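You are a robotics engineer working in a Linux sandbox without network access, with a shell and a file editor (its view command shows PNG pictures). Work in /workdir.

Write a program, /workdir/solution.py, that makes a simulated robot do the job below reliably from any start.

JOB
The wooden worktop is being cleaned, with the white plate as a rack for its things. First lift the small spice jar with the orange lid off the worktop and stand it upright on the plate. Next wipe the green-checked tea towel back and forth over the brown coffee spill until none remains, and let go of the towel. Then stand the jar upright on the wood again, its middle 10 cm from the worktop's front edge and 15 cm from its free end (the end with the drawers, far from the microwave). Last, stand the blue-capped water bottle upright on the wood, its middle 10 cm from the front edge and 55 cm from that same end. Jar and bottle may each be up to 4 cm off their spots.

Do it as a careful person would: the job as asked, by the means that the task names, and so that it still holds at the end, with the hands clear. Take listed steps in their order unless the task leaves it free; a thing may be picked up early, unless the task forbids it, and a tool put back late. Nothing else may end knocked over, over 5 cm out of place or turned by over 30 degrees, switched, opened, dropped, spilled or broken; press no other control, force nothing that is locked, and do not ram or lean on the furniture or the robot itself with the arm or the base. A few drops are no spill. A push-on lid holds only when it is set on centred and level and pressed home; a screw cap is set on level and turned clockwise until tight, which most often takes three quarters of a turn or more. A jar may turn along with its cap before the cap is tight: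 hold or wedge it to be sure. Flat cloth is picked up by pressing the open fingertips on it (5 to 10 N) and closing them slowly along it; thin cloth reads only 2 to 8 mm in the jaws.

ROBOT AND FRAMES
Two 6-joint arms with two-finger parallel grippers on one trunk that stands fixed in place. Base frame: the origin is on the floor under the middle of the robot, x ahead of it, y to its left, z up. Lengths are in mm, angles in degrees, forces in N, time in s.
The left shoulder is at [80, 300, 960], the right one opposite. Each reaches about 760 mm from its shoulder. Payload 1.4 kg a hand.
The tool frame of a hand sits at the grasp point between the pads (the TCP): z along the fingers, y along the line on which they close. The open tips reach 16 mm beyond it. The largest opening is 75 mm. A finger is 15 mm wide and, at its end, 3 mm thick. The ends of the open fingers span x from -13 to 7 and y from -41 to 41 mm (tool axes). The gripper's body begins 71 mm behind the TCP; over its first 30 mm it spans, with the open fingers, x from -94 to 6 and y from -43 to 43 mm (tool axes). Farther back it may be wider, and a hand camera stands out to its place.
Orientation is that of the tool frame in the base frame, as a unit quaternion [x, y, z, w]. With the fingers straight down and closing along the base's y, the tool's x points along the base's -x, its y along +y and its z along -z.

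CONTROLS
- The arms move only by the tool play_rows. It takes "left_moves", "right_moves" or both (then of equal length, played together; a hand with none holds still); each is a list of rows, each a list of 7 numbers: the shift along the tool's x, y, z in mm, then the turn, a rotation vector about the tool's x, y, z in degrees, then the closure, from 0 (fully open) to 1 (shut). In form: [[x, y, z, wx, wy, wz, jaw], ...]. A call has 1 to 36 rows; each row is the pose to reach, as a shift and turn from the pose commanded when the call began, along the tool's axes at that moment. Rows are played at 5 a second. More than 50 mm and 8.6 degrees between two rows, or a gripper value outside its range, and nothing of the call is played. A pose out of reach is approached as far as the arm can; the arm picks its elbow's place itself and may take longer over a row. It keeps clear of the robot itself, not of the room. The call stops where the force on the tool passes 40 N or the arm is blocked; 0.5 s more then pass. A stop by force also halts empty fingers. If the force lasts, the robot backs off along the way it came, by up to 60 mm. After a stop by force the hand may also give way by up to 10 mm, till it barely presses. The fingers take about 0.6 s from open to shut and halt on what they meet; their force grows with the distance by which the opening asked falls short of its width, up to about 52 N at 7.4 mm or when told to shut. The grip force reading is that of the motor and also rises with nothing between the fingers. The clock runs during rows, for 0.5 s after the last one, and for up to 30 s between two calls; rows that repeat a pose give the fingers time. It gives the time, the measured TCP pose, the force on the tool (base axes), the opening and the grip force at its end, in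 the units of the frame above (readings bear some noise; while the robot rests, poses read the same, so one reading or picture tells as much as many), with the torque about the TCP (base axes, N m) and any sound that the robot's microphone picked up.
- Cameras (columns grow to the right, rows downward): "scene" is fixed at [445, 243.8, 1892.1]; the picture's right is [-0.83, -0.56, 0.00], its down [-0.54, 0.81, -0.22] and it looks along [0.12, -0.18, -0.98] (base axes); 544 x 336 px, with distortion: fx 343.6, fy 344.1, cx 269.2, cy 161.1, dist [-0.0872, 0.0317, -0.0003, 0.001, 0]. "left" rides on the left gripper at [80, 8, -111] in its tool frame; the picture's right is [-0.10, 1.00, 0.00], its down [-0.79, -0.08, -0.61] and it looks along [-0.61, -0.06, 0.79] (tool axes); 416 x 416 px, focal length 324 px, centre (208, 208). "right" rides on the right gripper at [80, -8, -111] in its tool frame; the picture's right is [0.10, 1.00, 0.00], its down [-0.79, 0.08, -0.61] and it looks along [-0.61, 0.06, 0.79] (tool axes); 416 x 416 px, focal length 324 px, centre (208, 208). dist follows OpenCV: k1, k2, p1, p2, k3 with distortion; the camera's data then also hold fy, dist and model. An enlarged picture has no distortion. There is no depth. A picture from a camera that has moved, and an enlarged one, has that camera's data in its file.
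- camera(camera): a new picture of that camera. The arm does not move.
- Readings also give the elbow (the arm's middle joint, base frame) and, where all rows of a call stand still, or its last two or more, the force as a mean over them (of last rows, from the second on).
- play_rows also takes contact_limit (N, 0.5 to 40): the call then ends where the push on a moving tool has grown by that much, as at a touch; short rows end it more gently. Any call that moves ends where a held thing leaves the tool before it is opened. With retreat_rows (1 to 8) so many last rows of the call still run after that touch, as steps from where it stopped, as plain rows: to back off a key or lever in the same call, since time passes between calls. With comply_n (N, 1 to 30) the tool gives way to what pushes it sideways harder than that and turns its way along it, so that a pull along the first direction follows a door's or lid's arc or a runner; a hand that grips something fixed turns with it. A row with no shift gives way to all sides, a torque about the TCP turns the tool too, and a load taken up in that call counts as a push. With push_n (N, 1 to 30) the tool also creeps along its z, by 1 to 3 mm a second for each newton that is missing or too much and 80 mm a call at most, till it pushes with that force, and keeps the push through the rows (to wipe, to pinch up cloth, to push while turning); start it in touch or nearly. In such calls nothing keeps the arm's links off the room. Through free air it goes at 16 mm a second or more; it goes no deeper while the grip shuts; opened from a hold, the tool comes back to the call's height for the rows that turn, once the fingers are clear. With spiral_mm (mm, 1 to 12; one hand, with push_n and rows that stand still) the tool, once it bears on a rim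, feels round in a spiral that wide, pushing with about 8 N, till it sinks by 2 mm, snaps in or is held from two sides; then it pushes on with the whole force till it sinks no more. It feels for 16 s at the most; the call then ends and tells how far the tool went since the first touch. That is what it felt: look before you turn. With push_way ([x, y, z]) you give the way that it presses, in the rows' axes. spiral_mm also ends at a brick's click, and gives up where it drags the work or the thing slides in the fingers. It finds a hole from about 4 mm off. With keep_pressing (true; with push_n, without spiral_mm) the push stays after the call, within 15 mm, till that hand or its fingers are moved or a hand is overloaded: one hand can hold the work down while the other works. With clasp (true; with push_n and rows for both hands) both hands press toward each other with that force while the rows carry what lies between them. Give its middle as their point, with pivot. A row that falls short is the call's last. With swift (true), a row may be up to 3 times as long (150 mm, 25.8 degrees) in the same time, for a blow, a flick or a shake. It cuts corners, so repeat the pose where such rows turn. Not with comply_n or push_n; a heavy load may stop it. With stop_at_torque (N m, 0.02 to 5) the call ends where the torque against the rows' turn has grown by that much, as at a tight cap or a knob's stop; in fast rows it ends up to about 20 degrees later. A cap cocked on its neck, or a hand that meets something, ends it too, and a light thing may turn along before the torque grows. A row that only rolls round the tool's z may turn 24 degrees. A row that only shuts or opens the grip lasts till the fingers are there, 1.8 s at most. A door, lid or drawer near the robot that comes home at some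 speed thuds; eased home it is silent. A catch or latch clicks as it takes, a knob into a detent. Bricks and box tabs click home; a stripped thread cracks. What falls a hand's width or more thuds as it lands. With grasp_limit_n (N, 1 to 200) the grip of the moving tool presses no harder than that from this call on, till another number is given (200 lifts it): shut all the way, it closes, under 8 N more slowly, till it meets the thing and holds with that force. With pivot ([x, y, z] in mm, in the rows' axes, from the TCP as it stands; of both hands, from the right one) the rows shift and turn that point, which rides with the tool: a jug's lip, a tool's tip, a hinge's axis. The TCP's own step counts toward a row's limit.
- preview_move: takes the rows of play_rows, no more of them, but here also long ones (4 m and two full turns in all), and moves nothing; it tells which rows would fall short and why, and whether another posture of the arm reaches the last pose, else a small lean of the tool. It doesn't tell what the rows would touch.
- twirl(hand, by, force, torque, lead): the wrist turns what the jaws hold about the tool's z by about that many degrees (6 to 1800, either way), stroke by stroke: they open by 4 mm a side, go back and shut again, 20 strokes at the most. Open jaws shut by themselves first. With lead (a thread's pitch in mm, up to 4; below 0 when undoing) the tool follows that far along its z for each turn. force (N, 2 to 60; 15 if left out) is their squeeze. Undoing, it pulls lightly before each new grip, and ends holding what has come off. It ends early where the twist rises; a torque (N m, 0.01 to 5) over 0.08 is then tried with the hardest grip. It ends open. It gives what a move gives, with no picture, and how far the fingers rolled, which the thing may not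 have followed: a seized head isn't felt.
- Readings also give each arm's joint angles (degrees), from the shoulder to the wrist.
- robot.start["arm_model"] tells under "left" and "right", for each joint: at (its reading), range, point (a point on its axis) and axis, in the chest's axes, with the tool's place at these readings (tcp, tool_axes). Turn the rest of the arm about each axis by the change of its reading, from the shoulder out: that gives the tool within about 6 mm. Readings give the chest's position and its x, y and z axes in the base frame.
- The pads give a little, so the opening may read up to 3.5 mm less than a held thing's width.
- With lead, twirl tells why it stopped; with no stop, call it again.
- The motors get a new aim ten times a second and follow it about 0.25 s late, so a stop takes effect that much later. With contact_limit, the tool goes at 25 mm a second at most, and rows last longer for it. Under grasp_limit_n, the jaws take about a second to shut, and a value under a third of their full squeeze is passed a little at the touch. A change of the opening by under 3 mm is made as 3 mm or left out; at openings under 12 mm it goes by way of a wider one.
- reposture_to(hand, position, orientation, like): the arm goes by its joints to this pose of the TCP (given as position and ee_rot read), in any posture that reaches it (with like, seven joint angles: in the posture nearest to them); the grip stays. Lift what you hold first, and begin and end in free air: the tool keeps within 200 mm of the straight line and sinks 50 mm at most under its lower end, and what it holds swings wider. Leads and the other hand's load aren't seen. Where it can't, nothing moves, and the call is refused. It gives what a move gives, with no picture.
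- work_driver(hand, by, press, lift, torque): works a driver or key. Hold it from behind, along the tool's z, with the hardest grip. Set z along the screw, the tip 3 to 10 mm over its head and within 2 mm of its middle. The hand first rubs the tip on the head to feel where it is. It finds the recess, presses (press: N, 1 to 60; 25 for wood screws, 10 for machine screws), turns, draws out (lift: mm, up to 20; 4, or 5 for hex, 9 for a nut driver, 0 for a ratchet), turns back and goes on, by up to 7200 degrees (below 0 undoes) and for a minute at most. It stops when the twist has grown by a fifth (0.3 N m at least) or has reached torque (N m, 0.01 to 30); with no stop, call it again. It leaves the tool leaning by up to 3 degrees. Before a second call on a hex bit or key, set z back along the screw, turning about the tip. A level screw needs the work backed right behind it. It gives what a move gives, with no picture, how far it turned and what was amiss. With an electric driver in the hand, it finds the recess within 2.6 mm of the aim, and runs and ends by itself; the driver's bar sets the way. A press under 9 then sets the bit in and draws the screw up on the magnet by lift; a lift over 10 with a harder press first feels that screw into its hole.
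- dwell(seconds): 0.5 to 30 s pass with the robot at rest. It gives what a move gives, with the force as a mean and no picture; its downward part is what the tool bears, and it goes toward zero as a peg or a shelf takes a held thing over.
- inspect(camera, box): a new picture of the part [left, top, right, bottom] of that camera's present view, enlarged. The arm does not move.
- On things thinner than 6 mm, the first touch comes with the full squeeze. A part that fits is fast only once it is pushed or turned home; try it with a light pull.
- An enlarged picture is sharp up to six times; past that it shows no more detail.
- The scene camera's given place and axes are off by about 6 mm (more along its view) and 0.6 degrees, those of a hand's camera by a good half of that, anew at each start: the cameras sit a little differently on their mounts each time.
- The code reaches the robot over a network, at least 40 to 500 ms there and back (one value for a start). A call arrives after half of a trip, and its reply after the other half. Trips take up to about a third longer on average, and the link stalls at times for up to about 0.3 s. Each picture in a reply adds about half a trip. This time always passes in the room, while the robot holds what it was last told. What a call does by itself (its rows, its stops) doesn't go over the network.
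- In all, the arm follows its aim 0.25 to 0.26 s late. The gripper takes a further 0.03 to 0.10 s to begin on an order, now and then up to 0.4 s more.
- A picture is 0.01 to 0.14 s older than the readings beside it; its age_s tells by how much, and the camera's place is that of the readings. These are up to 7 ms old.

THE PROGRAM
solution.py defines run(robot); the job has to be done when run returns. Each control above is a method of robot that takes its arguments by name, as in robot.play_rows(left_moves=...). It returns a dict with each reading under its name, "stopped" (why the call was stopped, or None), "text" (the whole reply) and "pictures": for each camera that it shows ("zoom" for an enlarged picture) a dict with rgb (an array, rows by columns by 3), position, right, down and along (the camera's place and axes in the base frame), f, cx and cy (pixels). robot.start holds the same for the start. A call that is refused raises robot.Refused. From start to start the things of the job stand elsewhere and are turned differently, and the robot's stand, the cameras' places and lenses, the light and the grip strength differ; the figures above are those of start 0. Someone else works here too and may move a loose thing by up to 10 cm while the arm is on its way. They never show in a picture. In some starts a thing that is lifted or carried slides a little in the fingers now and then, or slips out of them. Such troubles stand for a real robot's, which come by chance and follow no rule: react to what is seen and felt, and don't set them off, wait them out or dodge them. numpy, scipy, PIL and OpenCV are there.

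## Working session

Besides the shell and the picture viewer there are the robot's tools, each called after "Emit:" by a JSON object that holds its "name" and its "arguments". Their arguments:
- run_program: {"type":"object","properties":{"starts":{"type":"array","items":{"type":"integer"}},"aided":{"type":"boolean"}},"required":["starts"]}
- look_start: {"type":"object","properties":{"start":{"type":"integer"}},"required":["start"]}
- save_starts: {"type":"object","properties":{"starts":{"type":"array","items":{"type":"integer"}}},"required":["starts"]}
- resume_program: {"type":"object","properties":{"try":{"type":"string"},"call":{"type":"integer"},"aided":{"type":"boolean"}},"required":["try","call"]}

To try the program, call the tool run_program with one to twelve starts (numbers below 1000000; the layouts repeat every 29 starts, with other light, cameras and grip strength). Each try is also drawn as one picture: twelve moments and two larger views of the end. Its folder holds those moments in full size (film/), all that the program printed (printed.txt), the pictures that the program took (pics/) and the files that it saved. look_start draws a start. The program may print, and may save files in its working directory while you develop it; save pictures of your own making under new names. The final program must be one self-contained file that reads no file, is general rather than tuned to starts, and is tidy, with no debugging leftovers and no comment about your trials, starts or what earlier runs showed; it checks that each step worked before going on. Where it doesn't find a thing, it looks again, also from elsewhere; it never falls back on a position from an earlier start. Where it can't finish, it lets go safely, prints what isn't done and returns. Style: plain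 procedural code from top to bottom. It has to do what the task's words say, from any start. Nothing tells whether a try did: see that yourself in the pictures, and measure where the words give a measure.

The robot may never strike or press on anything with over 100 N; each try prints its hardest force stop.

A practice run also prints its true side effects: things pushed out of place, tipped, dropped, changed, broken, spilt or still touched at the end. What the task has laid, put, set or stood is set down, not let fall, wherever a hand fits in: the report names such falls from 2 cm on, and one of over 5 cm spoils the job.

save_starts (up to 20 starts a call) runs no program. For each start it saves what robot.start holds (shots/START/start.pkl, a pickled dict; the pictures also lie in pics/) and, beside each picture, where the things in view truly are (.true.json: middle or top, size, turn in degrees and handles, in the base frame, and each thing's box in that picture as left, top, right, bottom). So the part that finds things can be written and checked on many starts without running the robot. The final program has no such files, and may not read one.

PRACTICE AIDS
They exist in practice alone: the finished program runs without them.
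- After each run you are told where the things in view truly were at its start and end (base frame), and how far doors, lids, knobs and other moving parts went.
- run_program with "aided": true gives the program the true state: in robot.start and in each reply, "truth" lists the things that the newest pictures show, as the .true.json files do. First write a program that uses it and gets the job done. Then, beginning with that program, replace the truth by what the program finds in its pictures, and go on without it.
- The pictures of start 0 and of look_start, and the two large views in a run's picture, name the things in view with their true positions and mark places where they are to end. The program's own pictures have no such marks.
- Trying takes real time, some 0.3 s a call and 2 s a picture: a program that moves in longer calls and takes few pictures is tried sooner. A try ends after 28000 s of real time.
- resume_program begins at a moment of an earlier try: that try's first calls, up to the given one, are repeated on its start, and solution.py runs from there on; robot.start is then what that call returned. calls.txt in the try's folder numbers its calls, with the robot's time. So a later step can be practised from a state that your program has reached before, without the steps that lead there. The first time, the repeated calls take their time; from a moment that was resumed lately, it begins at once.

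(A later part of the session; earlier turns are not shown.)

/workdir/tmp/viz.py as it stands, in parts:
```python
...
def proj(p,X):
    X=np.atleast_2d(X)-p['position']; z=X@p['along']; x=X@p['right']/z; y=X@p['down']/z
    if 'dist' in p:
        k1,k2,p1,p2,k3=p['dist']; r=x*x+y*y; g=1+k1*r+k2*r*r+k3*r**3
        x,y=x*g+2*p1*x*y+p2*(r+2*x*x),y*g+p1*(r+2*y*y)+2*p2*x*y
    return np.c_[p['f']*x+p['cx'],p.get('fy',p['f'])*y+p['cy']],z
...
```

View /workdir/tmp/v.png

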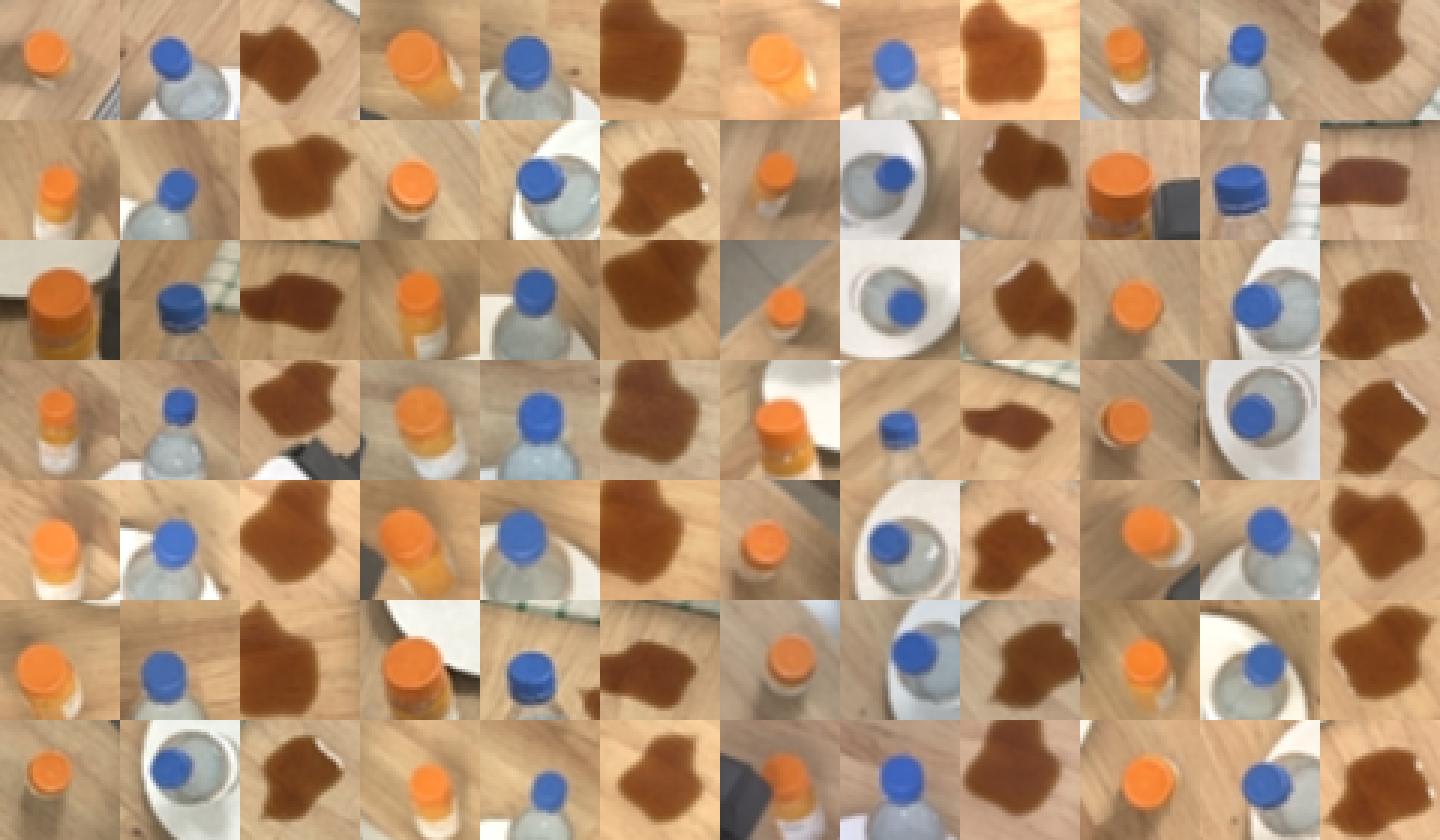

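```bash
cd /workdir; cat > tmp/tips.py <<'E'
import pickle,json,sys,cv2,numpy as np
sys.path.insert(0,'tmp'); from viz import *
from scipy.spatial.transform import Rotation as Rot
np.set_printoptions(precision=2,suppress=True,linewidth=170)
def tips(rgb):
    g=rgb.max(2); m=(g<110).astype(np.uint8)
    m=cv2.morphologyEx(m,cv2.MORPH_OPEN,np.ones((3,3),np.uint8))
    n,l=cv2.connectedComponents(m); k=np.bincount(l[-40:][m[-40:]>0]).argmax(); m=l==k
    out=[]
    for a,b in((60,208),(208,356)):
        ys,xs=np.nonzero(m[:,a:b]); t=ys.min(); s=ys<=t+5
        out+= [xs[s].mean()+a,t]
    return np.array(out),m
for h in('left','right'):
    A=[];S=[]
    ref=None
    for s in range(40):
        d=pickle.load(open(f'shots/{s}/start.pkl','rb')); rgb=d['pictures'][h]['rgb']
        t,m=tips(rgb); A.append(t)
        g=cv2.GaussianBlur(np.minimum(rgb.max(2),120).astype(np.float32),(0,0),1.5); g=g-cv2.GaussianBlur(g,(0,0),6)
        if ref is None: ref=g
        best=(-1,)
        for sc in np.arange(.8,1.25,.01):
            tp=cv2.resize(ref[335:392,110:310],None,fx=sc,fy=sc); r=cv2.matchTemplate(np.pad(g,((0,30),(0,0)))[280:],tp,cv2.TM_CCOEFF_NORMED)
            if r.max()>best[0]: best=(r.max(),sc)
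        S.append(best)
    A=np.array(A);S=np.array(S); sep=np.hypot(A[:,2]-A[:,0],A[:,3]-A[:,1])
    print(h,np.median(A,0),A.std(0),'sep',np.median(sep),sep.std()); print(np.sort(sep).round())
    ok=S[:,0]>.5; print('body scale vs tip scale',np.polyfit(np.log(sep[ok]),np.log(S[ok,1]),1),ok.sum(), np.corrcoef(sep[ok],S[ok,1])[0,1])
    c=d['pictures'][h]; R=Rot.from_quat(d[h+'_ee_rot']).as_matrix()
    for x in(7,0,-3,-13): print(x,proj(c,np.array([R@[x,y,16]+d[h+'_position'] for y in(-39,39)]))[0].ravel())
im=pickle.load(open('shots/0/start.pkl','rb'))['pictures']['left']['rgb']
cv2.imwrite('tmp/v.png',cv2.resize(im[150:230,90:320,::-1],None,fx=5,fy=5,interpolation=cv2.INTER_CUBIC))
E
python3 tmp/tips.py
```

```text
left [118.93 177.5  294.18 162.5 ] [4.67 4.76 4.82 5.04] sep 174.72038374238198 4.182375458067291
[166. 167. 167. 168. 168. 169. 170. 170. 170. 172. 172. 172. 172. 172. 172. 172. 172. 174. 174. 175. 175. 175. 175. 175. 176. 176. 176. 176. 176. 177. 177. 177. 177.
 178. 178. 180. 181. 181. 182. 183.]
body scale vs tip scale [ 1.64 -8.43] 40 0.8143811613252987
7 [121.71 172.19 293.8  157.27]
0 [125.58 184.88 292.83 170.79]
-3 [127.17 190.11 292.43 176.35]
-13 [132.21 206.68 291.18 193.94]
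right [120.91 162.5  295.84 177.5 ] [5.47 5.   5.4  4.63] sep 174.23836768204626 6.023380429635639
[166. 166. 166. 167. 168. 168. 168. 168. 168. 170. 170. 170. 170. 171. 171. 172. 172. 173. 173. 174. 175. 175. 175. 175. 175. 176. 177. 177. 177. 177. 178. 180. 180.
 180. 181. 181. 183. 184. 184. 194.]
body scale vs tip scale [ 1.85 -9.48] 40 0.864838909526626
7 [120.18 157.64 293.75 172.46]
0 [121.23 171.26 289.88 185.25]
-3 [121.66 176.86 288.29 190.52]
-13 [123.02 194.57 283.25 207.19]
```

View /workdir/tmp/v.png

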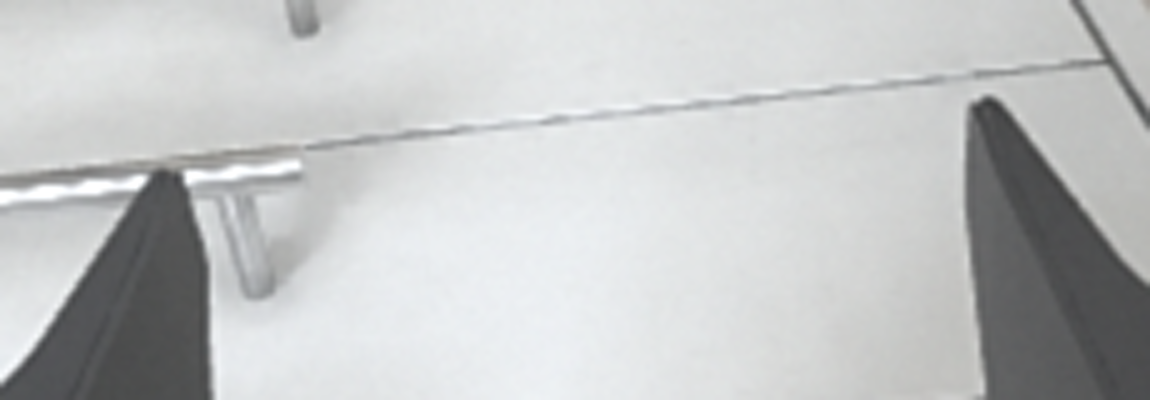

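```bash
cd /workdir; mkdir -p src; cat > src/a_head.py <<'E'
"""Rack the spice jar on the plate, wipe up the coffee, then stand jar and bottle on their spots.

Lengths are in mm and angles in degrees, in the robot's base frame. The left hand moves the jar
and the bottle, the right hand wipes. Everything is found in the pictures.
"""
import cv2
import numpy as np
from scipy import ndimage
from scipy.optimize import least_squares
from scipy.spatial.transform import Rotation

# The worktop and the things on it. Heights are counted from each thing's foot.
TOP = 910.0
TOP_THICKNESS = 38.0
PLATE_RADIUS, PLATE_RIM, PLATE_FLOOR = 99.5, 19.0, 6.0
JAR = dict(name="jar", radius=21.5, lid_radius=19.6, lid_half=8.0, lid_z=95.0)
BOTTLE = dict(name="bottle", radius=32.0, lid_radius=15.6, lid_half=8.0, lid_z=209.0)

UP = np.array([0.0, 0.0, 1.0])
E
cat > src/b_geom.py <<'E'


# ---------------------------------------------------------------- geometry

def unit(v):
    return np.asarray(v, float) / np.linalg.norm(v)


def at(xy, z):
    return np.array([xy[0], xy[1], z], float)


def turn(degrees):
    """Rotation matrix of a rotation vector."""
    return Rotation.from_rotvec(degrees, degrees=True).as_matrix()


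def turn_of(matrix):
    return Rotation.from_matrix(matrix).as_rotvec(degrees=True)


def facing(yaw, pitch, roll=0.0):
    """Tool orientation with the fingers raised by pitch from straight down, toward yaw."""
    return Rotation.from_euler("ZYZ", [yaw, 180 - pitch, roll], degrees=True).as_matrix()


def heading(yaw):
    return np.array([np.cos(np.radians(yaw)), np.sin(np.radians(yaw)), 0.0])


def ring(centre, radius, axis=UP, count=72):
    first = unit(np.cross(axis, [0.3, 0.9, 0.1]))
    angle = np.linspace(0, 2 * np.pi, count, endpoint=False)[:, None]
    return centre + radius * (np.cos(angle) * first + np.sin(angle) * np.cross(axis, first))


def view_of(picture):
    """A picture with its camera: the columns of axes are right, down and along."""
    axes = np.array([picture["right"], picture["down"], picture["along"]], float).T
    return dict(rgb=picture["rgb"].astype(np.float32), at=np.array(picture["position"], float),
                axes=Rotation.from_matrix(axes).as_matrix(), dist=np.array(picture.get("dist", np.zeros(5)), float),
                f=np.array([picture["f"], picture.get("fy", picture["f"])]), c=np.array([picture["cx"], picture["cy"]]) - 0.5)


def project(view, points):
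    """Pixels of points; what lies behind the camera or far off its axis lands far outside."""
    local = (np.asarray(points, float) - view["at"]) @ view["axes"]
    depth = np.maximum(local[..., 2], 1e-3)
    x, y = np.clip(local[..., 0] / depth, -50, 50), np.clip(local[..., 1] / depth, -50, 50)
    k1, k2, p1, p2, k3 = view["dist"]
    r2 = np.minimum(x * x + y * y, 1.5)
    gain = 1 + r2 * (k1 + r2 * (k2 + r2 * k3))
    bent = np.stack([x * gain + 2 * p1 * x * y + p2 * (r2 + 2 * x * x), y * gain + 2 * p2 * x * y + p1 * (r2 + 2 * y * y)], -1)
    return bent * view["f"] + view["c"]


def rays(view, pixels):
    """Directions through pixels, scaled to a depth of one."""
    plain = ((np.asarray(pixels, float) - view["c"]) / view["f"]).reshape(-1, 1, 2)
    xy = cv2.undistortPoints(plain, np.eye(3), view["dist"]).reshape(-1, 2)
    return (np.c_[xy, np.ones(len(xy))] @ view["axes"].T).reshape(np.shape(pixels)[:-1] + (3,))


def on_level(view, pixels, z):
    ray = rays(view, pixels)
    return view["at"] + ray * (z - view["at"][2]) / np.minimum(ray[..., 2:], -1e-3)


def in_frame(view, pixels, margin=1):
    rows, columns = view["rgb"].shape[:2]
    return np.all((pixels >= margin) & (pixels <= np.array([columns, rows]) - 1 - margin), -1)


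def sample(image, pixels):
    grid = np.asarray(pixels, np.float32)
    return cv2.remap(image, grid[..., 0], grid[..., 1], cv2.INTER_LINEAR, borderMode=cv2.BORDER_REPLICATE)
E
cat > src/c_see.py <<'E'


# ---------------------------------------------------------------- finding things in a picture

def finger_tips(rgb):
    """Pixels of the two open fingertips in a hand camera's picture, or None."""
    bright = cv2.GaussianBlur(rgb.max(2), (0, 0), 0.8)
    body = np.median(bright[-60:, 100:-100])
    dark = cv2.morphologyEx((bright < body + 55).astype(np.uint8), cv2.MORPH_OPEN, np.ones((3, 3), np.uint8))
    labels, _ = ndimage.label(dark)
    hand = labels == np.bincount(labels[-40:][dark[-40:] > 0], minlength=1).argmax()
    tips = []
    for first, last in ((70, 208), (208, 346)):
        rows, columns = np.nonzero(hand[:, first:last])
        if not len(rows) or not 135 < rows.min() < 205:
            return None
        end = columns[rows <= rows.min() + 5]
        if np.ptp(end) > 16:
            return None
        tips.append([end.mean() + first, rows.min()])
    return np.array(tips)


def colour_score(view, thing):
    """How orange (jar) or blue (bottle) each pixel is, plain and relative to its brightness."""
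    red, green, blue = cv2.split(cv2.GaussianBlur(view["rgb"], (0, 0), 0.7))
    plain = red - (green + blue) / 2 if thing is JAR else blue - (red + green) / 2
    return plain, plain / (np.maximum(red, blue) + 12)


def edge_points(view, score, points, normals, span, step):
    """Where score drops most steeply, by at least step, along the normals through points."""
    offsets = np.arange(-span - 2, span + 2.01, 0.5)
    lines = points[:, None] + offsets[None, :, None] * normals[:, None]
    profile = sample(score, lines)
    drop = profile[:, :-8] - profile[:, 8:]
    steep = (profile[:, 2:-6] - profile[:, 6:-2]) * np.exp(-0.3 * (offsets[4:-4] / span) ** 2)
    best = np.clip(steep.argmax(1), 1, steep.shape[1] - 2)
    index = np.arange(len(points))
    before, peak, after = (steep[index, best + k] for k in (-1, 0, 1))
    shift = np.clip(0.5 * (before - after) / np.minimum(before - 2 * peak + after, -1e-6), -1, 1)
    found = points + (offsets[4:-4][best] + 0.5 * shift)[:, None] * normals
    beyond = sample(view["rgb"], (found + 3 * normals)[None])[0]
    on_robot = (beyond.max(1) < 100) & (np.ptp(beyond, axis=1) < 22)
    return found, (drop[index, best] > step) & in_frame(view, found, 3) & ~on_robot


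def lid_outline(view, thing, centre, normals, axis=UP):
    """The points of the lid's outline that have these outward normals."""
    rims = np.vstack([ring(centre + side * thing["lid_half"] * axis, thing["lid_radius"], axis) for side in (-1, 1)])
    pixels = project(view, rims)
    return pixels[(pixels @ normals.T).argmax(0)]


def fit_lid(view, thing, score, centre):
    """Fit the lid's outline near centre; gives its middle and the share of the outline that matches."""
    middle = project(view, centre)
    upward = unit(project(view, centre + 5 * UP) - middle + 1e-6)
    angle = np.arctan2(upward[1], upward[0]) + np.radians(np.linspace(-115, 115, 31))
    normals = np.c_[np.cos(angle), np.sin(angle)]
    for reach in (0.45, 0.25, 0.12):
        size = view["f"][0] * thing["lid_radius"] / np.linalg.norm(centre - view["at"])
        inside = sample(score, project(view, centre)[None, None])[0, 0]
        points, good = edge_points(view, score, lid_outline(view, thing, centre, normals), normals,
                                   max(2.0, reach * size), 0.2 * max(inside, 30))
        if good.sum() < 12:
            return centre, 0.0

        def miss(c):
            return ((lid_outline(view, thing, c, normals) - points) * normals).sum(1)[good]
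        tolerance = 0.5 + 0.02 * size
        start = centre
        centre = start + least_squares(lambda d: np.r_[miss(start + d), d / 300], np.zeros(3), loss="soft_l1",
                                       f_scale=tolerance / 2, diff_step=None, x_scale=5.0, max_nfev=15).x
    return centre, float((abs(miss(centre)) < 1.5 * tolerance).sum() / len(normals))


def lid_candidates(view, thing):
    """Middles of everything in the picture that has the colour and outline of the thing's lid."""
    plain, relative = colour_score(view, thing)
    limit = 0.25 if thing is BOTTLE else max(0.42, np.percentile(relative, 80) + 0.12)
    mask = cv2.morphologyEx(((relative > limit) & (plain > 25)).astype(np.uint8), cv2.MORPH_OPEN, np.ones((3, 3), np.uint8))
    labels, count = ndimage.label(mask)
    areas = np.bincount(labels.ravel(), minlength=count + 1)[1:]
    found = []
    for label in np.argsort(-areas)[:6] + 1:
        pixels = np.argwhere(labels == label)[:, ::-1].astype(float)
        if len(pixels) < 25:
            continue
        ray = rays(view, pixels.mean(0))
        upward = unit(project(view, view["at"] + 300 * ray + 5 * UP) - pixels.mean(0) + 1e-6)
        across = np.array([upward[1], -upward[0]])
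        along, side = pixels @ upward, pixels @ across
        head = side[along > along.max() - 0.5 * np.ptp(side)]
        size = (np.ptp(head) + 1) / 2
        steep = abs(unit(ray)[2])
        rise = size * (steep + thing["lid_half"] / thing["lid_radius"] * np.sqrt(1 - steep ** 2))
        ray = rays(view, (along.max() - rise) * upward + (head.min() + head.max()) / 2 * across)
        centre, share = fit_lid(view, thing, plain, view["at"] + ray * view["f"][0] * thing["lid_radius"] / size)
        if share > 0.6:
            found.append((centre, share))
    return found


def find_lid(view, thing, feet=(TOP, TOP + PLATE_FLOOR), slack=0.04):
    """Middle of the lid of the upright thing, as this picture alone places it, or None."""
    best, best_mark = None, 0.0
    for centre, share in lid_candidates(view, thing):
        distance = np.linalg.norm(centre - view["at"])
        off = min(abs(centre[2] - foot - thing["lid_z"]) for foot in feet) / (12 + slack * distance + 0.08 * abs(centre[2] - view["at"][2]))
        mark = share - 0.25 * off
        if off < 1 and mark > best_mark and 400 < centre[0] < 1200:
            best, best_mark = centre, mark
    return best


def top_view(view, low, high, z, step):
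    """The picture as seen from above on level z: grid of places, their colours, and which are in view."""
    x, y = np.meshgrid(np.arange(low[0], high[0], step), np.arange(low[1], high[1], step), indexing="ij")
    places = np.stack([x, y, np.full(x.shape, z)], -1)
    pixels = project(view, places)
    colours = sample(view["rgb"], pixels)
    robot = (colours.max(2) < 100) & (np.ptp(colours, axis=2) < 22)
    return places, colours, in_frame(view, pixels) & ~robot


def whiteness(rgb):
    return rgb[..., 2] - 0.55 * rgb[..., 0]


def fit_plate(view, centre):
    """Fit the plate's rim near centre; gives its middle and the share of the rim that matches."""
    score = cv2.GaussianBlur(whiteness(view["rgb"]), (0, 0), 0.7)
    for reach in (14.0, 7.0, 3.5):
        rim = project(view, ring(centre, PLATE_RADIUS))
        tangents = np.roll(rim, -1, 0) - np.roll(rim, 1, 0)
        normals = tangents[:, ::-1] * [1, -1] / np.linalg.norm(tangents, axis=1)[:, None]
        normals *= np.sign(((rim - rim.mean(0)) * normals).sum())
        scale = view["f"][0] / np.linalg.norm(centre - view["at"])
        points, good = edge_points(view, score, rim, normals, max(2.0, reach * scale), 18)
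        if good.sum() < 25:
            return centre, 0.0

        def miss(c):
            return ((project(view, ring(c, PLATE_RADIUS)) - points) * normals).sum(1)[good]
        start = centre
        centre = start + least_squares(lambda d: np.r_[miss(start + d), d / 100], np.zeros(3), loss="soft_l1",
                                       f_scale=0.5, x_scale=5.0, max_nfev=15).x
    return centre, float((abs(miss(centre)) < 1.0 + 0.8 * scale).sum() / len(rim))


def find_plate(view):
    """Middle of the plate's rim, as this picture alone places it, or None."""
    step = 5.0
    places, colours, seen = top_view(view, (380, -400), (1100, 650), TOP + PLATE_RIM, step)
    white = np.clip((colours[..., 2] / (colours[..., 0] + 1) - 0.72) / 0.12, -1, 1) * seen
    radius = step * np.hypot(*np.mgrid[-26:27, -26:27])
    inner, outer = (radius > 50) & (radius < 92), (radius > 108) & (radius < 130)
    match = cv2.filter2D(white.astype(np.float32), -1, inner / inner.sum() - outer / outer.sum(), borderType=cv2.BORDER_CONSTANT)
    if match.max() < 0.6:
        return None
    centre, share = fit_plate(view, places[np.unravel_index(match.argmax(), match.shape)])
    return centre if share > 0.45 else None
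E
cat > tmp/tdet.py <<'E'
import pickle,json,sys,time
sys.path.insert(0,'tmp')
for f in('a_head','b_geom','c_see'): exec(open(f'src/{f}.py').read())
np.set_printoptions(precision=0,suppress=True,linewidth=170)
t0=time.time()
for s in range(40):
    d=pickle.load(open(f'shots/{s}/start.pkl','rb')); v=view_of(d['pictures']['scene'])
    t={x['name']:np.array(x.get('centre',[0,0,0])) for x in json.load(open(f'shots/{s}/pics/000_scene.true.json'))['things']}
    out=[]
    for g,T in((find_lid(v,JAR),at(t['spice jar'],1005)),(find_lid(v,BOTTLE),at(t['water bottle'],1125)),(find_plate(v),at(t['side plate'],929))):
        out.append('None' if g is None else '%s r%+.0f%%'%((on_level(v,project(v,g),T[2])-T)[:2],100*(np.linalg.norm(g-v['at'])/np.linalg.norm(T-v['at'])-1)))
    print(s,*['%-24s'%o for o in out],[finger_tips(d['pictures'][h]['rgb'].astype(np.float32)) is not None for h in('left','right')])
print(time.time()-t0)
E
python3 tmp/tdet.py
```

```text
0 [11.  3.] r+7%           [6. 2.] r+8%             [11.  3.] r+1%           [True, True]
1 [0. 2.] r+3%             [-2.  6.] r+6%           [2. 5.] r+1%             [True, True]
2 [-1.  4.] r-3%           [-1.  3.] r+7%           [1. 5.] r-0%             [True, True]
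3 [14. 19.] r+10%          None                     [16. 12.] r-3%           [True, True]
4 [ 2. 19.] r+3%           [ 7. 17.] r+3%           [ 7. 18.] r-2%           [True, True]
5 [-0. 12.] r+5%           [-0. 10.] r+4%           [ 1. 12.] r-1%           [True, True]
6 [-4. -7.] r+7%           [-3. -6.] r+6%           [-3. -6.] r-1%           [True, True]
7 None                     [-5. -9.] r+9%           [ -5. -11.] r-1%         [True, True]
8 [5. 1.] r+4%             [1. 1.] r+8%             [4. 0.] r+0%             [True, True]
9 [-3.  6.] r+5%           [-3.  4.] r+9%           [-4.  6.] r-1%           [True, True]
10 [ 9. -0.] r+7%           [12.  2.] r+3%           [12. -1.] r-1%           [True, True]
11 [-0. -2.] r+5%           [-2.  1.] r+4%           [ 0. -5.] r+0%           [True, True]
12 [3. 7.] r+5%             [3. 7.] r+6%             [4. 7.] r-1%             [True, True]
13 [11.  1.] r+4%           [10.  0.] r+7%           [12.  1.] r-1%           [True, True]
14 None                     [-4. -3.] r+4%           [-3. -5.] r-1%           [True, True]
15 [7. 4.] r+9%             [7. 6.] r+8%             [10.  8.] r-0%           [True, True]
16 [3. 3.] r+4%             [3. 4.] r+6%             [4. 4.] r-0%             [True, True]
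17 [-2.  7.] r+0%           [-2.  7.] r+9%           [-1. 10.] r-0%           [True, True]
18 [12. 17.] r+6%           [13. 13.] r+6%           [13. 14.] r-2%           [True, True]
19 [ 5. -0.] r+4%           [ 3. -2.] r+5%           [ 5. -2.] r-1%           [True, True]
20 [1. 4.] r+2%             [-0.  5.] r+7%           [3. 6.] r+0%             [True, True]
21 [-0. -0.] r+9%           [-5.  6.] r+9%           [ 1. -0.] r+1%           [True, True]
22 [ 7. -5.] r+4%           [ 1. -4.] r+7%           [ 4. -5.] r+1%           [True, True]
23 [-6. -1.] r+1%           [-4.  0.] r+6%           [-4.  1.] r-0%           [True, True]
24 [-1. 11.] r+2%           [-0. 11.] r+6%           [ 1. 13.] r-0%           [True, True]
25 [10. -5.] r+4%           [ 7. -3.] r+9%           [10. -4.] r-0%           [True, True]
26 [  1. -10.] r+2%         [  2. -10.] r+6%         [  3. -11.] r-1%         [True, True]
27 [-7. 12.] r+3%           [-9. 11.] r+4%           [-7. 13.] r-0%           [True, True]
28 [1. 6.] r+6%             [ 0. 13.] r+5%           [3. 7.] r+1%             [True, True]
29 [-8.  7.] r+5%           [-11.   4.] r+9%         [-11.   4.] r-0%         [True, True]
30 [ 2. -7.] r+5%           [ 2. -5.] r+7%           [ 3. -7.] r-1%           [True, True]
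31 [ -0. -10.] r+5%         [-2. -9.] r+6%           [ -3. -11.] r+0%         [True, True]
32 [  4. -15.] r+7%         [  3. -17.] r+9%         [  6. -15.] r-1%         [True, True]
33 [  1. -15.] r+4%         [ -1. -13.] r+6%         [  1. -14.] r-0%         [True, True]
34 [ 4. -2.] r+4%           [ 4. -2.] r+5%           [ 6. -0.] r-1%           [True, True]
35 [-5.  5.] r+2%           [-2.  6.] r+6%           [-3.  5.] r-1%           [True, True]
36 [ 3. -8.] r+4%           [  5. -11.] r+9%         [  5. -10.] r-2%         [True, True]
37 [-3.  2.] r+4%           [-3.  1.] r+8%           [-4.  3.] r-0%           [True, True]
38 [1. 6.] r+4%             [2. 9.] r+8%             [ 3. 10.] r+0%           [True, True]
39 None                     [-5.  5.] r+9%           [-2. -4.] r-0%           [True, True]
3.0664796829223633
```

```bash
cd /workdir; cat > tmp/tarm.py <<'E'
import pickle,json,sys,time
for f in('a_head','b_geom','c_see'): exec(open(f'src/{f}.py').read())
JAR['lid_radius']=float(sys.argv[1]); BOTTLE['lid_radius']=float(sys.argv[2])
np.set_printoptions(precision=1,suppress=True,linewidth=170)
def chain(m,q):
    R=np.eye(3);t=np.zeros(3)
    for i in(0,1,3,4,5,6):
        p=np.array(m['point'][i]); Ri=turn(unit(m['axis'][i])*(q[i]-m['at'][i])); t=R@(p-Ri@p)+t; R=R@Ri
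    return R@m['tcp']+t+[0,0,960],R@np.array(m['tool_axes']).T
TIPS=np.array([[4.2,-39.4,16],[4.2,39.4,16]])
for s in(0,2,11,12):
    L=pickle.load(open(f'runs/007_start{s}/log.pkl','rb')); t={x['name']:np.array(x.get('centre',[0,0,0])) for x in L[0][1]['truth']}
    X=[at(t['spice jar'],1005),at(t['water bottle'],1125),at(t['side plate'],929)]
    for h in('left','right'):
        m=L[0][1]['arm_model'][h]; obs=[]; last=None; tips=[]
        for tag,r in L[1:]:
            if h+'_position' in r: last=r
            if h in r.get('pictures',{}):
                v=view_of(r['pictures'][h]); q=np.array(last[h+'_joint angles'])
                tp=finger_tips(v['rgb'])
                if tp is not None: tips.append(tp)
                p,R=chain(m,q); mount=(R.T@(v['at']-p),R.T@v['axes'])
                obs.append((q,v,[find_lid(v,JAR,slack=.1),find_lid(v,BOTTLE,slack=.1),find_plate(v)],mount))
        tp=np.median(tips,0); m0=(np.median([o[3][0] for o in obs],0),obs[0][3][1])
        def res(x,full=False):
            out=[];F=[]
            cam=dict(obs[0][1],at=m0[0]+x[6:9],axes=turn(x[9:12])@m0[1])
            out+=list((project(cam,TIPS)-tp).ravel()/.7)
            for q,v,g,mt in obs:
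                dq=np.insert(x[:6],2,0); p,R=chain(m,q+dq); w=dict(v,at=p+R@(mt[0]+x[6:9]),axes=R@turn(x[9:12])@mt[1]); row=[]
                for gi,Xi in zip(g,X):
                    if gi is None: row+=[np.nan]*3; continue
                    e=project(w,Xi)-project(v,gi); out+=list(e/1.5); row+=[*e,100*(np.linalg.norm(gi-v['at'])/np.linalg.norm(Xi-w['at'])-1)]
                F.append(row)
            if full: return np.array(F)
            return np.r_[out,x[:6]/3,x[6:9]/3.5,x[9:]/.4]
        x=least_squares(res,np.zeros(12),loss='soft_l1').x; F=res(x,True)
        q=obs[0][0]; p0,R0=chain(m,q); p1,R1=chain(m,q+np.insert(x[:6],2,0))
        print(s,h,'dq',x[:6],'mount',x[6:],'tcp err',p1-p0,turn_of(R1@R0.T),'tips',len(tips),np.std(tips,0).max().round(1),'rms',np.sqrt(np.nanmean(F**2,0)),'range',np.nanmedian(F,0)[2::3])
        if h=='left' and s in(2,11): print(F)
E
python3 tmp/tarm.py 19.0 15.0
```

```text
0 left dq [ 0.9  0.  -0.1  0.4  2.5  1.8] mount [ 7.7  0.8 -2.6 -0.5 -0.4  0.1] tcp err [-1.6  1.4 -0.2] [1.3 0.3 1.9] tips 14 0.3 rms [1.  0.7 3.2 1.1 1.1 7.  0.8 1.7 0.7] range [ 2.1  5.3 -0. ]
0 right dq [-0.7 -0.2  0.2  2.6 -1.4 -0.2] mount [ 3.6 -4.5 -3.3  0.1 -0.  -0.1] tcp err [-11.6   0.5  -2.9] [1.2 2.6 0.1] tips 5 0.2 rms [0.7 0.6 1.7 0.5 0.6 5.9 0.4 0.9 3.5] range [ 1.7  4.9 -2.9]
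2 left dq [ 0.1  1.2 -0.5  2.2  0.3 -3.4] mount [-1.5 -5.6  1.8 -0.3 -0.8 -0. ] tcp err [-4.3  2.9 -5.7] [ 1.8  2.9 -3. ] tips 14 0.2 rms [ 3.5 14.2 38.7  2.6  2.9  6.3  7.1  3.8 40.2] range [ 1.5  3.8 -0.8]
[[ -2.    1.1   2.5   0.2   1.2  13.2   nan   nan   nan]
 [  nan   nan   nan   nan   nan   nan   0.   -0.6  -4.8]
 [ -1.1   1.2   2.1   0.6   1.2   8.   -0.6   0.   -1.8]
 [  3.    0.7   0.9   2.9   0.6   6.4   1.6   0.2  -0.8]
 [  1.    2.3   0.3   1.5   1.6   3.2   1.2  -1.8  -0.3]
 [ -1.1   4.4  -0.8   nan   nan   nan  -4.9   0.7  -4.8]
 [  8.8  -5.4 122.1   nan   nan   nan   nan   nan   nan]
 [ -1.7  -0.3   2.5   0.1  -1.2   7.5  -3.5   6.6  48.5]
 [ -2.4  -0.9   1.4  -0.4  -1.5   3.7 -17.8   7.4  94.5]
 [  4.4  44.2  -1.7   0.   -1.4   5.4   nan   nan   nan]
 [  1.3  -0.4   1.7   2.1  -1.5   3.3   nan   nan   nan]
 [  nan   nan   nan  -0.3  -8.7   3.3   nan   nan   nan]
 [  nan   nan   nan  -7.6  -1.3   3.8   nan   nan   nan]
 [  nan   nan   nan   0.5  -0.8  -2.1   nan   nan   nan]]
2 right dq [-0.6  0.3  0.2  1.7  1.7 -2.3] mount [ 2.2 -4.7 -4.3  0.1 -0.  -0. ] tcp err [-6.4 -9.7 -4.3] [-2.5  2.3  0.6] tips 4 0.5 rms [ 0.4  0.4  2.3  1.2  0.2  8.3  6.   0.7 11.7] range [ 2.2  7.7 -9.6]
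11 left dq [ 0.5 -0.   0.2  0.4  1.  -1.9] mount [-4.  -1.   1.6 -0.5 -0.3 -0. ] tcp err [-2.1  2.  -1.2] [ 1.8  0.6 -1.7] tips 14 0.5 rms [ 1.1  0.7  1.3  1.3  1.5  0.9 10.6  2.4  7.2] range [ 0.9  0.5 -0.3]
[[ -1.1   0.9   1.    nan   nan   nan  -1.    0.9  -0.8]
 [  1.7   0.3   0.7   2.1   1.3   0.7   1.3  -0.4  -0.2]
 [ -0.1  -0.2   1.4   1.3   1.6   2.1  -0.2  -0.4  -0.8]
 [ -0.2   0.5   0.6  -0.3   1.2   0.8  -0.3  -0.7   0.3]
 [ -0.8  -0.1   1.3  -0.3   1.4  -0.1  -0.3  -2.7   0.2]
 [ -0.6   1.6   0.    0.5   2.    0.2  -0.1  -0.   -0.5]
 [  nan   nan   nan   nan   nan   nan   0.7  -0.7   0.7]
 [ -1.4   0.7   2.9   nan   nan   nan  -1.8  -0.7  -0.4]
 [ -1.7   0.6   0.9   nan   nan   nan  33.1  -3.2 -22.5]
 [ -1.4   0.5  -0.2   nan   nan   nan   nan   nan   nan]
 [  0.8  -0.2   1.2   nan   nan   nan   nan   nan   nan]
 [  nan   nan   nan   1.7   0.2   0.3   4.6  -6.    2.3]
 [  nan   nan   nan  -1.9  -0.2   1.    nan   nan   nan]
 [  nan   nan   nan   1.1  -2.4  -0.6   nan   nan   nan]]
11 right dq [-0.7  0.4 -1.   1.8 -0.9  1.4] mount [-2.  -2.8 -1.9  0.  -0.2 -0. ] tcp err [-4.7  0.1  1. ] [ 1.4  1.2 -1.5] tips 4 0.5 rms [0.1 0.5 3.6 0.1 1.1 1.8 0.6 0.9 0.8] range [ 3.6  1.8 -0.8]
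12 left dq [ 0.2 -0.7  1.2 -0.6  0.2 -0.9] mount [ 0.7 -0.7  2.  -0.3 -0.1 -0.1] tcp err [-1.8  0.4 -2. ] [ 0.6 -0.1 -0.9] tips 13 0.5 rms [ 2.  12.8 16.3  1.3  1.1  1.7  0.7  1.8  0.5] range [ 1.   0.4 -0.3]
12 right dq [-0.8 -0.9  0.   1.1 -0.9 -2.4] mount [-1.1  2.1 -1.4 -0.2 -0.3  0. ] tcp err [-7.5 -3.2  2.5] [-0.3  0.2  1.7] tips 5 0.1 rms [ 1.2 13.9  4.4  0.6  0.4  0.5  0.4  1.7  2.3] range [-1.8  0.5 -2.4]
```

```bash
cd /workdir; cat > src/d_arm.py <<'E'


# ---------------------------------------------------------------- moving the arms

JOINTS = [0, 1, 3, 4, 5, 6]
STIFFNESS = np.array([80.0, 80.0, 80.0, 20.0, 10.0, 10.0])   # N m per radian
FRICTION = np.array([0.4, 0.7, 0.6, 0.6, 0.45, 0.3])         # degrees by which a joint trails
ELBOW_LIMIT = 19.0
OPEN = 75.0

state = {}


class Trouble(Exception):
    """A step has failed and cannot be mended."""


def chain(hand, q):
    """Position and orientation of the tool at joint angles q, and its Jacobian (per radian)."""
    model = state[hand]["model"]
    rotation, shift, points, axes = np.eye(3), state["chest"].copy(), [], []
    for angle, joint in zip(q, JOINTS):
        point, axis = np.array(model["point"][joint]), unit(model["axis"][joint])
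        points.append(rotation @ point + shift)
        axes.append(rotation @ axis)
        step = cv2.Rodrigues(axis * np.radians(angle - model["at"][joint]))[0]
        shift = shift + rotation @ (point - step @ point)
        rotation = rotation @ step
    position = rotation @ model["tcp"] + shift
    jacobian = np.vstack([np.cross(axes, position - np.array(points)).T, np.array(axes).T])
    return position, rotation @ state[hand]["tool_axes"], jacobian


def solve(hand, position, orientation, q):
    """Joint angles near q for a pose, and by how many mm they fall short of it."""
    low, high = state[hand]["limits"]
    weights = np.array([1, 1, 1, 200, 200, 200.0])
    q = np.clip(q, low, high)
    for _ in range(60):
        p, r, jacobian = chain(hand, q)
        miss = weights * np.r_[position - p, cv2.Rodrigues(orientation @ r.T)[0].ravel()]
        jacobian = jacobian * weights[:, None]
        push = jacobian.T @ miss
        jacobian[:, ((q <= low) & (push < 0)) | ((q >= high) & (push > 0))] = 0
        step = np.degrees(np.linalg.solve(jacobian.T @ jacobian + 30 * np.eye(6), jacobian.T @ miss))
        q = np.clip(q + step * min(1, 15 / (abs(step).max() + 1e-9)), low, high)
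        if abs(step).max() < 0.01:
            break
    return q, float(np.linalg.norm(miss))


def reachable(hand, position, orientation):
    seed = np.array([0.0, 25.0, 80.0, 20.0, 90.0, 0.0])
    return solve(hand, position, orientation, seed)[1] < 1.0


def bearing(hand, point):
    """The yaw in which the arm stretches toward a point."""
    way = np.asarray(point)[:2] - state[hand]["pivot"]
    return float(np.degrees(np.arctan2(way[1], way[0])))


def read(reply):
    state["reply"] = reply
    for hand in ("left", "right"):
        state[hand]["q"] = np.array(reply[hand + "_joint angles"], float)[JOINTS]
        state[hand]["width"] = reply[hand + "_gripper_width"]
    return reply


def prepare(robot):
    state.clear()
    start = robot.start
    state.update(robot=robot, chest=np.array(start["chest position"], float))
    for hand in ("left", "right"):
        model = start["arm_model"][hand]
        limits = np.array(model["range"], float)[JOINTS].T + [[1.5], [-1.5]]
        limits[0, 2] = ELBOW_LIMIT
        state[hand] = dict(model=model, limits=limits, pivot=(state["chest"] + model["point"][0])[:2], jaw=0.0,
                           tool_axes=Rotation.from_matrix(np.array(model["tool_axes"]).T).as_matrix(),
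                           offsets=np.zeros(6), push=np.zeros(3), trim=np.zeros(6))
    read(start)
    for hand in ("left", "right"):
        adopt_pose(hand)


def pose(hand):
    """Where the tool is, with the joints' calibrated offsets."""
    return chain(hand, state[hand]["q"] + state[hand]["offsets"])[:2]


def give(hand, q, push):
    """By how much the soft joints must be led for the tool to exert the force push."""
    return np.degrees(chain(hand, q)[2][:3].T @ push / 1000 / STIFFNESS)


def adopt_pose(hand):
    """Take the present pose as the arm's aim, as is needed after a call was cut short."""
    arm = state[hand]
    arm["aim"], arm["trim"] = arm["q"] + arm["offsets"], np.zeros(6)
    arm["command"] = arm["q"] + give(hand, arm["aim"], arm["push"])


def play(hand, commands, jaws, **options):
    """Play joint commands as rows; says whether all were played."""
    arm = state[hand]
    steps, last = [], arm["command"]
    for command, jaw in zip(commands, jaws):
        (p0, r0, _), (p1, r1, _) = chain(hand, last), chain(hand, command)
        count = int(max(np.linalg.norm(p1 - p0) / 46, np.linalg.norm(turn_of(r0.T @ r1)) / 8)) + 1
        steps += [(last + (command - last) * (k + 1) / count, jaw) for k in range(count)]
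        last = command
    for first in range(0, len(steps), 36):
        p0, r0, _ = chain(hand, arm["command"])
        rows = []
        for command, jaw in steps[first:first + 36]:
            p, r, _ = chain(hand, command)
            rows.append([float(v) for v in (*(r0.T @ (p - p0)), *turn_of(r0.T @ r), jaw)])
        reply = read(state["robot"].play_rows(**{hand + "_moves": rows}, **options))
        arm["command"], arm["jaw"] = command, jaw
        if reply["stopped"] or "out of reach" in reply["text"]:
            adopt_pose(hand)
            return False
    return True


def command_for(hand, q, push, trim):
    low, high = state[hand]["limits"]
    return np.clip(q - state[hand]["offsets"] + give(hand, q, push) + trim, low, high)


def move(hand, *poses, speed=150.0, push=None, jaw=None, **options):
    """Go through the poses on straight lines, starting and ending gently, at speed mm/s."""
    arm = state[hand]
    poses = [chain(hand, arm["aim"])[:2], *poses]
    lengths = [max(np.linalg.norm(p1 - p0), 4 * np.linalg.norm(turn_of(r0.T @ r1)), 1e-3)
               for (p0, r0), (p1, r1) in zip(poses, poses[1:])]
    marks = np.r_[0, np.cumsum(lengths)]
    push = arm["push"] if push is None else np.asarray(push, float)
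    jaw = arm["jaw"] if jaw is None else jaw
    count = int(max(5 * marks[-1] / speed, np.linalg.norm(push - arm["push"]))) + 3
    pace = np.minimum(np.minimum(np.arange(count) + 1, count - np.arange(count) - 0.5), 3)
    shares = np.cumsum(pace) / pace.sum()
    q, trim, commands = arm["aim"], arm["trim"], []
    for share in shares:
        leg = min(np.searchsorted(marks, share * marks[-1]) - 1, len(lengths) - 1)
        part = (share * marks[-1] - marks[leg]) / lengths[leg]
        (p0, r0), (p1, r1) = poses[leg:leg + 2]
        before, (q, _) = q, solve(hand, p0 + part * (p1 - p0), r0 @ turn(part * turn_of(r0.T @ r1)), q)
        trim = trim + (np.sign(q - before) * FRICTION - trim) * np.minimum(abs(q - before) / 1.0, 1)
        commands.append(command_for(hand, q, arm["push"] + share * (push - arm["push"]), trim))
    jaws = arm["jaw"] + shares * (jaw - arm["jaw"])
    arm.update(aim=q, trim=trim, push=push)
    return play(hand, commands, np.clip(jaws, 0, 1), **options)


def settle(hand, tolerance=(4.0, 2.0, 4.0), tries=5):
    """Lead each joint on until the tool is at its aim, within tolerance (ahead, sideways, up)."""
    arm = state[hand]
    goal, goal_turn, _ = chain(hand, arm["aim"])
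    for attempt in range(tries + 1):
        position, orientation = pose(hand)
        miss = turn([0, 0, -bearing(hand, goal)]) @ (goal - position)
        if np.all(abs(miss) <= tolerance) and np.linalg.norm(turn_of(goal_turn @ orientation.T)) < 1.5:
            return True
        if attempt == tries:
            return False
        lag = arm["aim"] - arm["q"] - arm["offsets"]
        lead = arm["command"] - arm["q"] - give(hand, arm["aim"], arm["push"])
        way = np.sign(lag)
        wanted = way * np.maximum(way * lead, FRICTION)
        arm["trim"] = np.clip(np.where(abs(lag) > 0.12, wanted, lead - lag), -3.5, 3.5)
        command = command_for(hand, arm["aim"], arm["push"], arm["trim"])
        if not play(hand, [(arm["command"] + command) / 2, command], [arm["jaw"]] * 2):
            return False
E
cat > tmp/exp1.py <<'E'
import pickle
np.set_printoptions(precision=1,suppress=True,linewidth=170)
def rep(h,tag):
    a=state[h]; g,G,_=chain(h,a['aim']); p,R=pose(h)
    print(tag,state['reply']['time'],'err',p-g,turn_of(R@G.T),'lead',a['command']-a['q'],'F',state['reply'][h+'_force'],state['reply']['stopped'] or '')
def run(robot):
    prepare(robot); h='left'; rng=np.random.default_rng(1)
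    move(h,(np.array([330,300,885.]),facing(0,0)),(np.array([320,300,1000.]),facing(0,20)),(np.array([380,380,1100.]),facing(10,40)))
    for i in range(8):
        p=np.array([600,420,1080.])+rng.uniform(-1,1,3)*(60 if i<4 else 8)
        move(h,(p,facing(bearing(h,p),70))); rep(h,'move')
        settle(h); rep(h,'   settled')
    data=[]
    for pitch,x in((35,590),(50,660)):
        p=np.array([x,380,960.]); R=facing(bearing(h,p),pitch)
        move(h,(p,R),jaw=1.0); settle(h); p[2]=926; move(h,(p,R),speed=40); rep(h,'down')
        for F in([0,0,-2],[0,0,-5],[0,0,-10],[0,0,-15],[0,4,-15],[0,-4,-15],[0,0,-10],[0,0,-5],[0,0,0]):
            move(h,(p,R),push=F); r=read(robot.dwell(seconds=1)); rep(h,str(F))
            data.append((state[h]['command']-state[h]['q'],chain(h,state[h]['q'])[2],r['left_mean force'],r['left_moment']))
        move(h,(p+[0,0,40],R))
    pickle.dump(data,open('data.pkl','wb'))
E
cat src/a_head.py src/b_geom.py src/c_see.py src/d_arm.py tmp/exp1.py > solution.py
```

```text
(no output)
```

Emit:
{"name": "run_program", "arguments": {"starts": [3], "aided": true}}

```text
start 3: the program ran to its end; ended at 114 s after 59 calls; force stops 0; side effects: none; picture: runs/008_start3/film.png
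truly, at the start (base frame, mm): spice jar middle [553.0, 180.0, 960.0], turned -97.0 degrees; side plate middle [690.0, 110.0, 920.0], turned 0.0 degrees; tea towel middle [660.0, -284.0, 913.0], its own corners [[519.0, -386.0, 911.0], [525.0, -384.0, 913.0], [525.0, -384.0, 915.0], [521.0, -377.0, 917.0]], 26% lying open; counter worktop top [788.0, -370.0, 910.0], turned -90.0 degrees; water bottle middle [715.0, 90.0, 1023.0], turned 0.0 degrees; lid middle [553.0, 180.0, 1004.0], turned -97.0 degrees; top counter drawer middle [724.0, 128.0, 778.0], slid to 0.0 (shut 0.0, open 475.0); left counter cupboard door middle [527.0, -454.0, 510.0], turned to 0.0 degrees (shut 0.0, open 94.0); second counter drawer middle [724.0, 128.0, 634.0], slid to 0.0 (shut 0.0, open 475.0)
truly, at the end (base frame, mm): spice jar middle [553.0, 180.0, 960.0], turned -97.0 degrees; side plate middle [690.0, 110.0, 920.0], turned 0.0 degrees; tea towel middle [660.0, -284.0, 913.0], its own corners [[519.0, -386.0, 911.0], [525.0, -384.0, 913.0], [525.0, -384.0, 915.0], [521.0, -377.0, 917.0]], 26% lying open; counter worktop top [788.0, -370.0, 910.0], turned -90.0 degrees; water bottle middle [715.0, 90.0, 1023.0], turned 0.0 degrees; lid middle [553.0, 180.0, 1004.0], turned -97.0 degrees; top counter drawer middle [724.0, 128.0, 778.0], slid to 0.0 (shut 0.0, open 475.0); second counter drawer middle [724.0, 128.0, 634.0], slid to 0.0 (shut 0.0, open 475.0); left counter cupboard door middle [527.0, -454.0, 510.0], turned to 0.0 degrees (shut 0.0, open 94.0)
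truly, parts that move: top counter drawer slides from 0 (shut) to 475 (open) mm: 0 at the start, 0 to 0 on the way, 0 at the end; left counter cupboard door turns from 0 (shut) to 94 (open) degrees: 0 at the start, 0 to 0 on the way, 0 at the end; second counter drawer slides from 0 (shut) to 475 (open) mm: 0 at the start, 0 to 0 on the way, 0 at the end
 0.4  0.3 -0.3  0.2  0.2] F [-0.2, -0.5, 0.8] 
move 25.2 err [ 0.2  1.9 -3.5] [-0.   0.2  0.7] lead [-0.4  0.4 -0.8  0.6 -0.2  0.1] F [-4.8, -1.7, -2.0] 
   settled 25.2 err [ 0.2  1.9 -3.5] [-0.   0.2  0.7] lead [-0.4  0.4 -0.8  0.6 -0.2  0.1] F [-4.8, -1.7, -2.0] 
down 29.6 err [ 0.7 -1.1  0.8] [ 0.1 -0.1  0.1] lead [ 0.2  0.6  0.8 -0.7  0.1 -0. ] F [-0.3, 0.4, 2.3] 
[0, 0, -2] 33.2 err [ 0.7 -1.8 -0.5] [ 0.2 -0.3  0.1] lead [ 0.1  1.5  0.6  0.6 -0.  -0. ] F [-1.8, 0.3, 3.1] 
[0, 0, -5] 37.1 err [ 0.2 -1.8 -1.5] [ 0.2 -0.2 -0. ] lead [ 0.1  2.6  1.1  1.6 -0.   0.1] F [-0.2, 1.4, 7.9] 
[0, 0, -10] 41.2 err [ 0.1 -1.2 -2.4] [0.3 0.  0.1] lead [ 0.1  4.3  2.6  2.9 -0.2  0.1] F [-6.6, -0.7, 10.9] 
[0, 0, -15] 45.5 err [-0.3 -1.9 -3.9] [0.4 0.2 0.1] lead [ 0.   6.1  3.6  4.5 -0.3  0.1] F [-5.5, -1.4, 16.2] 
[0, 4, -15] 49.5 err [-0.7  3.3 -3.3] [ 0.9 -0.1  0.7] lead [-1.1  6.3  3.2  4.5  2.9 -0.8] F [-2.6, -3.5, 17.8] 
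[0, -4, -15] 54.3 err [-0.1 -3.4 -4.4] [ 0.2  0.2 -0.2] lead [ 1.4  6.   3.8  4.8 -3.9  1.1] F [-6.3, 2.4, 16.0] 
[0, 0, -10] 58.7 err [ 0.1 -1.6 -2.4] [ 0.5 -0.   0.1] lead [ 0.   4.4  2.4  3.1 -0.4  0.1] F [-5.2, -0.9, 10.7] 
[0, 0, -5] 62.9 err [ 0.2 -1.6 -1.1] [ 0.5 -0.   0.1] lead [ 0.   2.5  1.4  1.3 -0.4  0.1] F [-4.9, -0.8, 6.8] 
[0, 0, 0] 67.1 err [ 1.1 -1.6 -0.3] [ 0.3 -0.3 -0.1] lead [ 0.1  0.7  0.3 -0.1 -0.   0.2] F [-0.4, 0.1, 1.9] 
down 75.2 err [0.3 1.  4.1] [-0.2 -0.7 -0. ] lead [-0.2  0.7  0.1  0.  -0.1  0.1] F [-0.5, -0.2, 1.8] 
[0, 0, -2] 78.8 err [-1.5  1.6 -1.9] [-0.4  0.  -0. ] lead [-0.1  1.1  0.5  0.7  0.   0.1] F [-4.2, -1.1, 1.5] 
[0, 0, -5] 82.6 err [-1.2  1.6 -2.7] [-0.4  0.  -0. ] lead [-0.1  2.3  1.4  2.1  0.   0.1] F [-3.0, -0.4, 5.0] 
[0, 0, -10] 86.8 err [-1.9  1.6 -5.1] [-0.3  0.2 -0.1] lead [-0.1  4.3  2.3  4.8  0.   0.2] F [-7.3, -0.2, 10.1] 
[0, 0, -15] 91.0 err [-2.4  1.4 -6.8] [-0.5  0.3 -0. ] lead [-0.1  6.3  3.7  7.   0.   0.1] F [-6.4, -0.9, 15.5] 
[0, 4, -15] 95.0 err [-2.6  5.5 -6. ] [-0.2  0.2  0.5] lead [-1.5  6.4  3.5  6.9  3.5 -0.8] F [-5.7, -4.4, 15.6] 
[0, -4, -15] 99.9 err [-1.4 -2.9 -5.5] [-0.8  0.1 -0.5] lead [ 1.3  6.5  3.8  7.4 -3.3  0.9] F [-5.9, 2.8, 16.3] 
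[0, 0, -10] 104.3 err [-2.   2.2 -4.5] [-0.5  0.   0.1] lead [ 0.   4.4  2.2  4.9  0.1 -0. ] F [-4.4, 0.6, 11.4] 
[0, 0, -5] 108.5 err [-1.5  0.9 -2.9] [-0.6  0.1 -0.1] lead [-0.1  2.3  1.4  2.   0.2 -0. ] F [-2.8, -0.5, 6.0] 
[0, 0, 0] 112.7 err [-0.4  1.4 -0.7] [-0.4 -0.3 -0.1] lead [-0.1  0.3  0.   0.   0.1  0.1] F [0.2, 0.6, 0.3]
```

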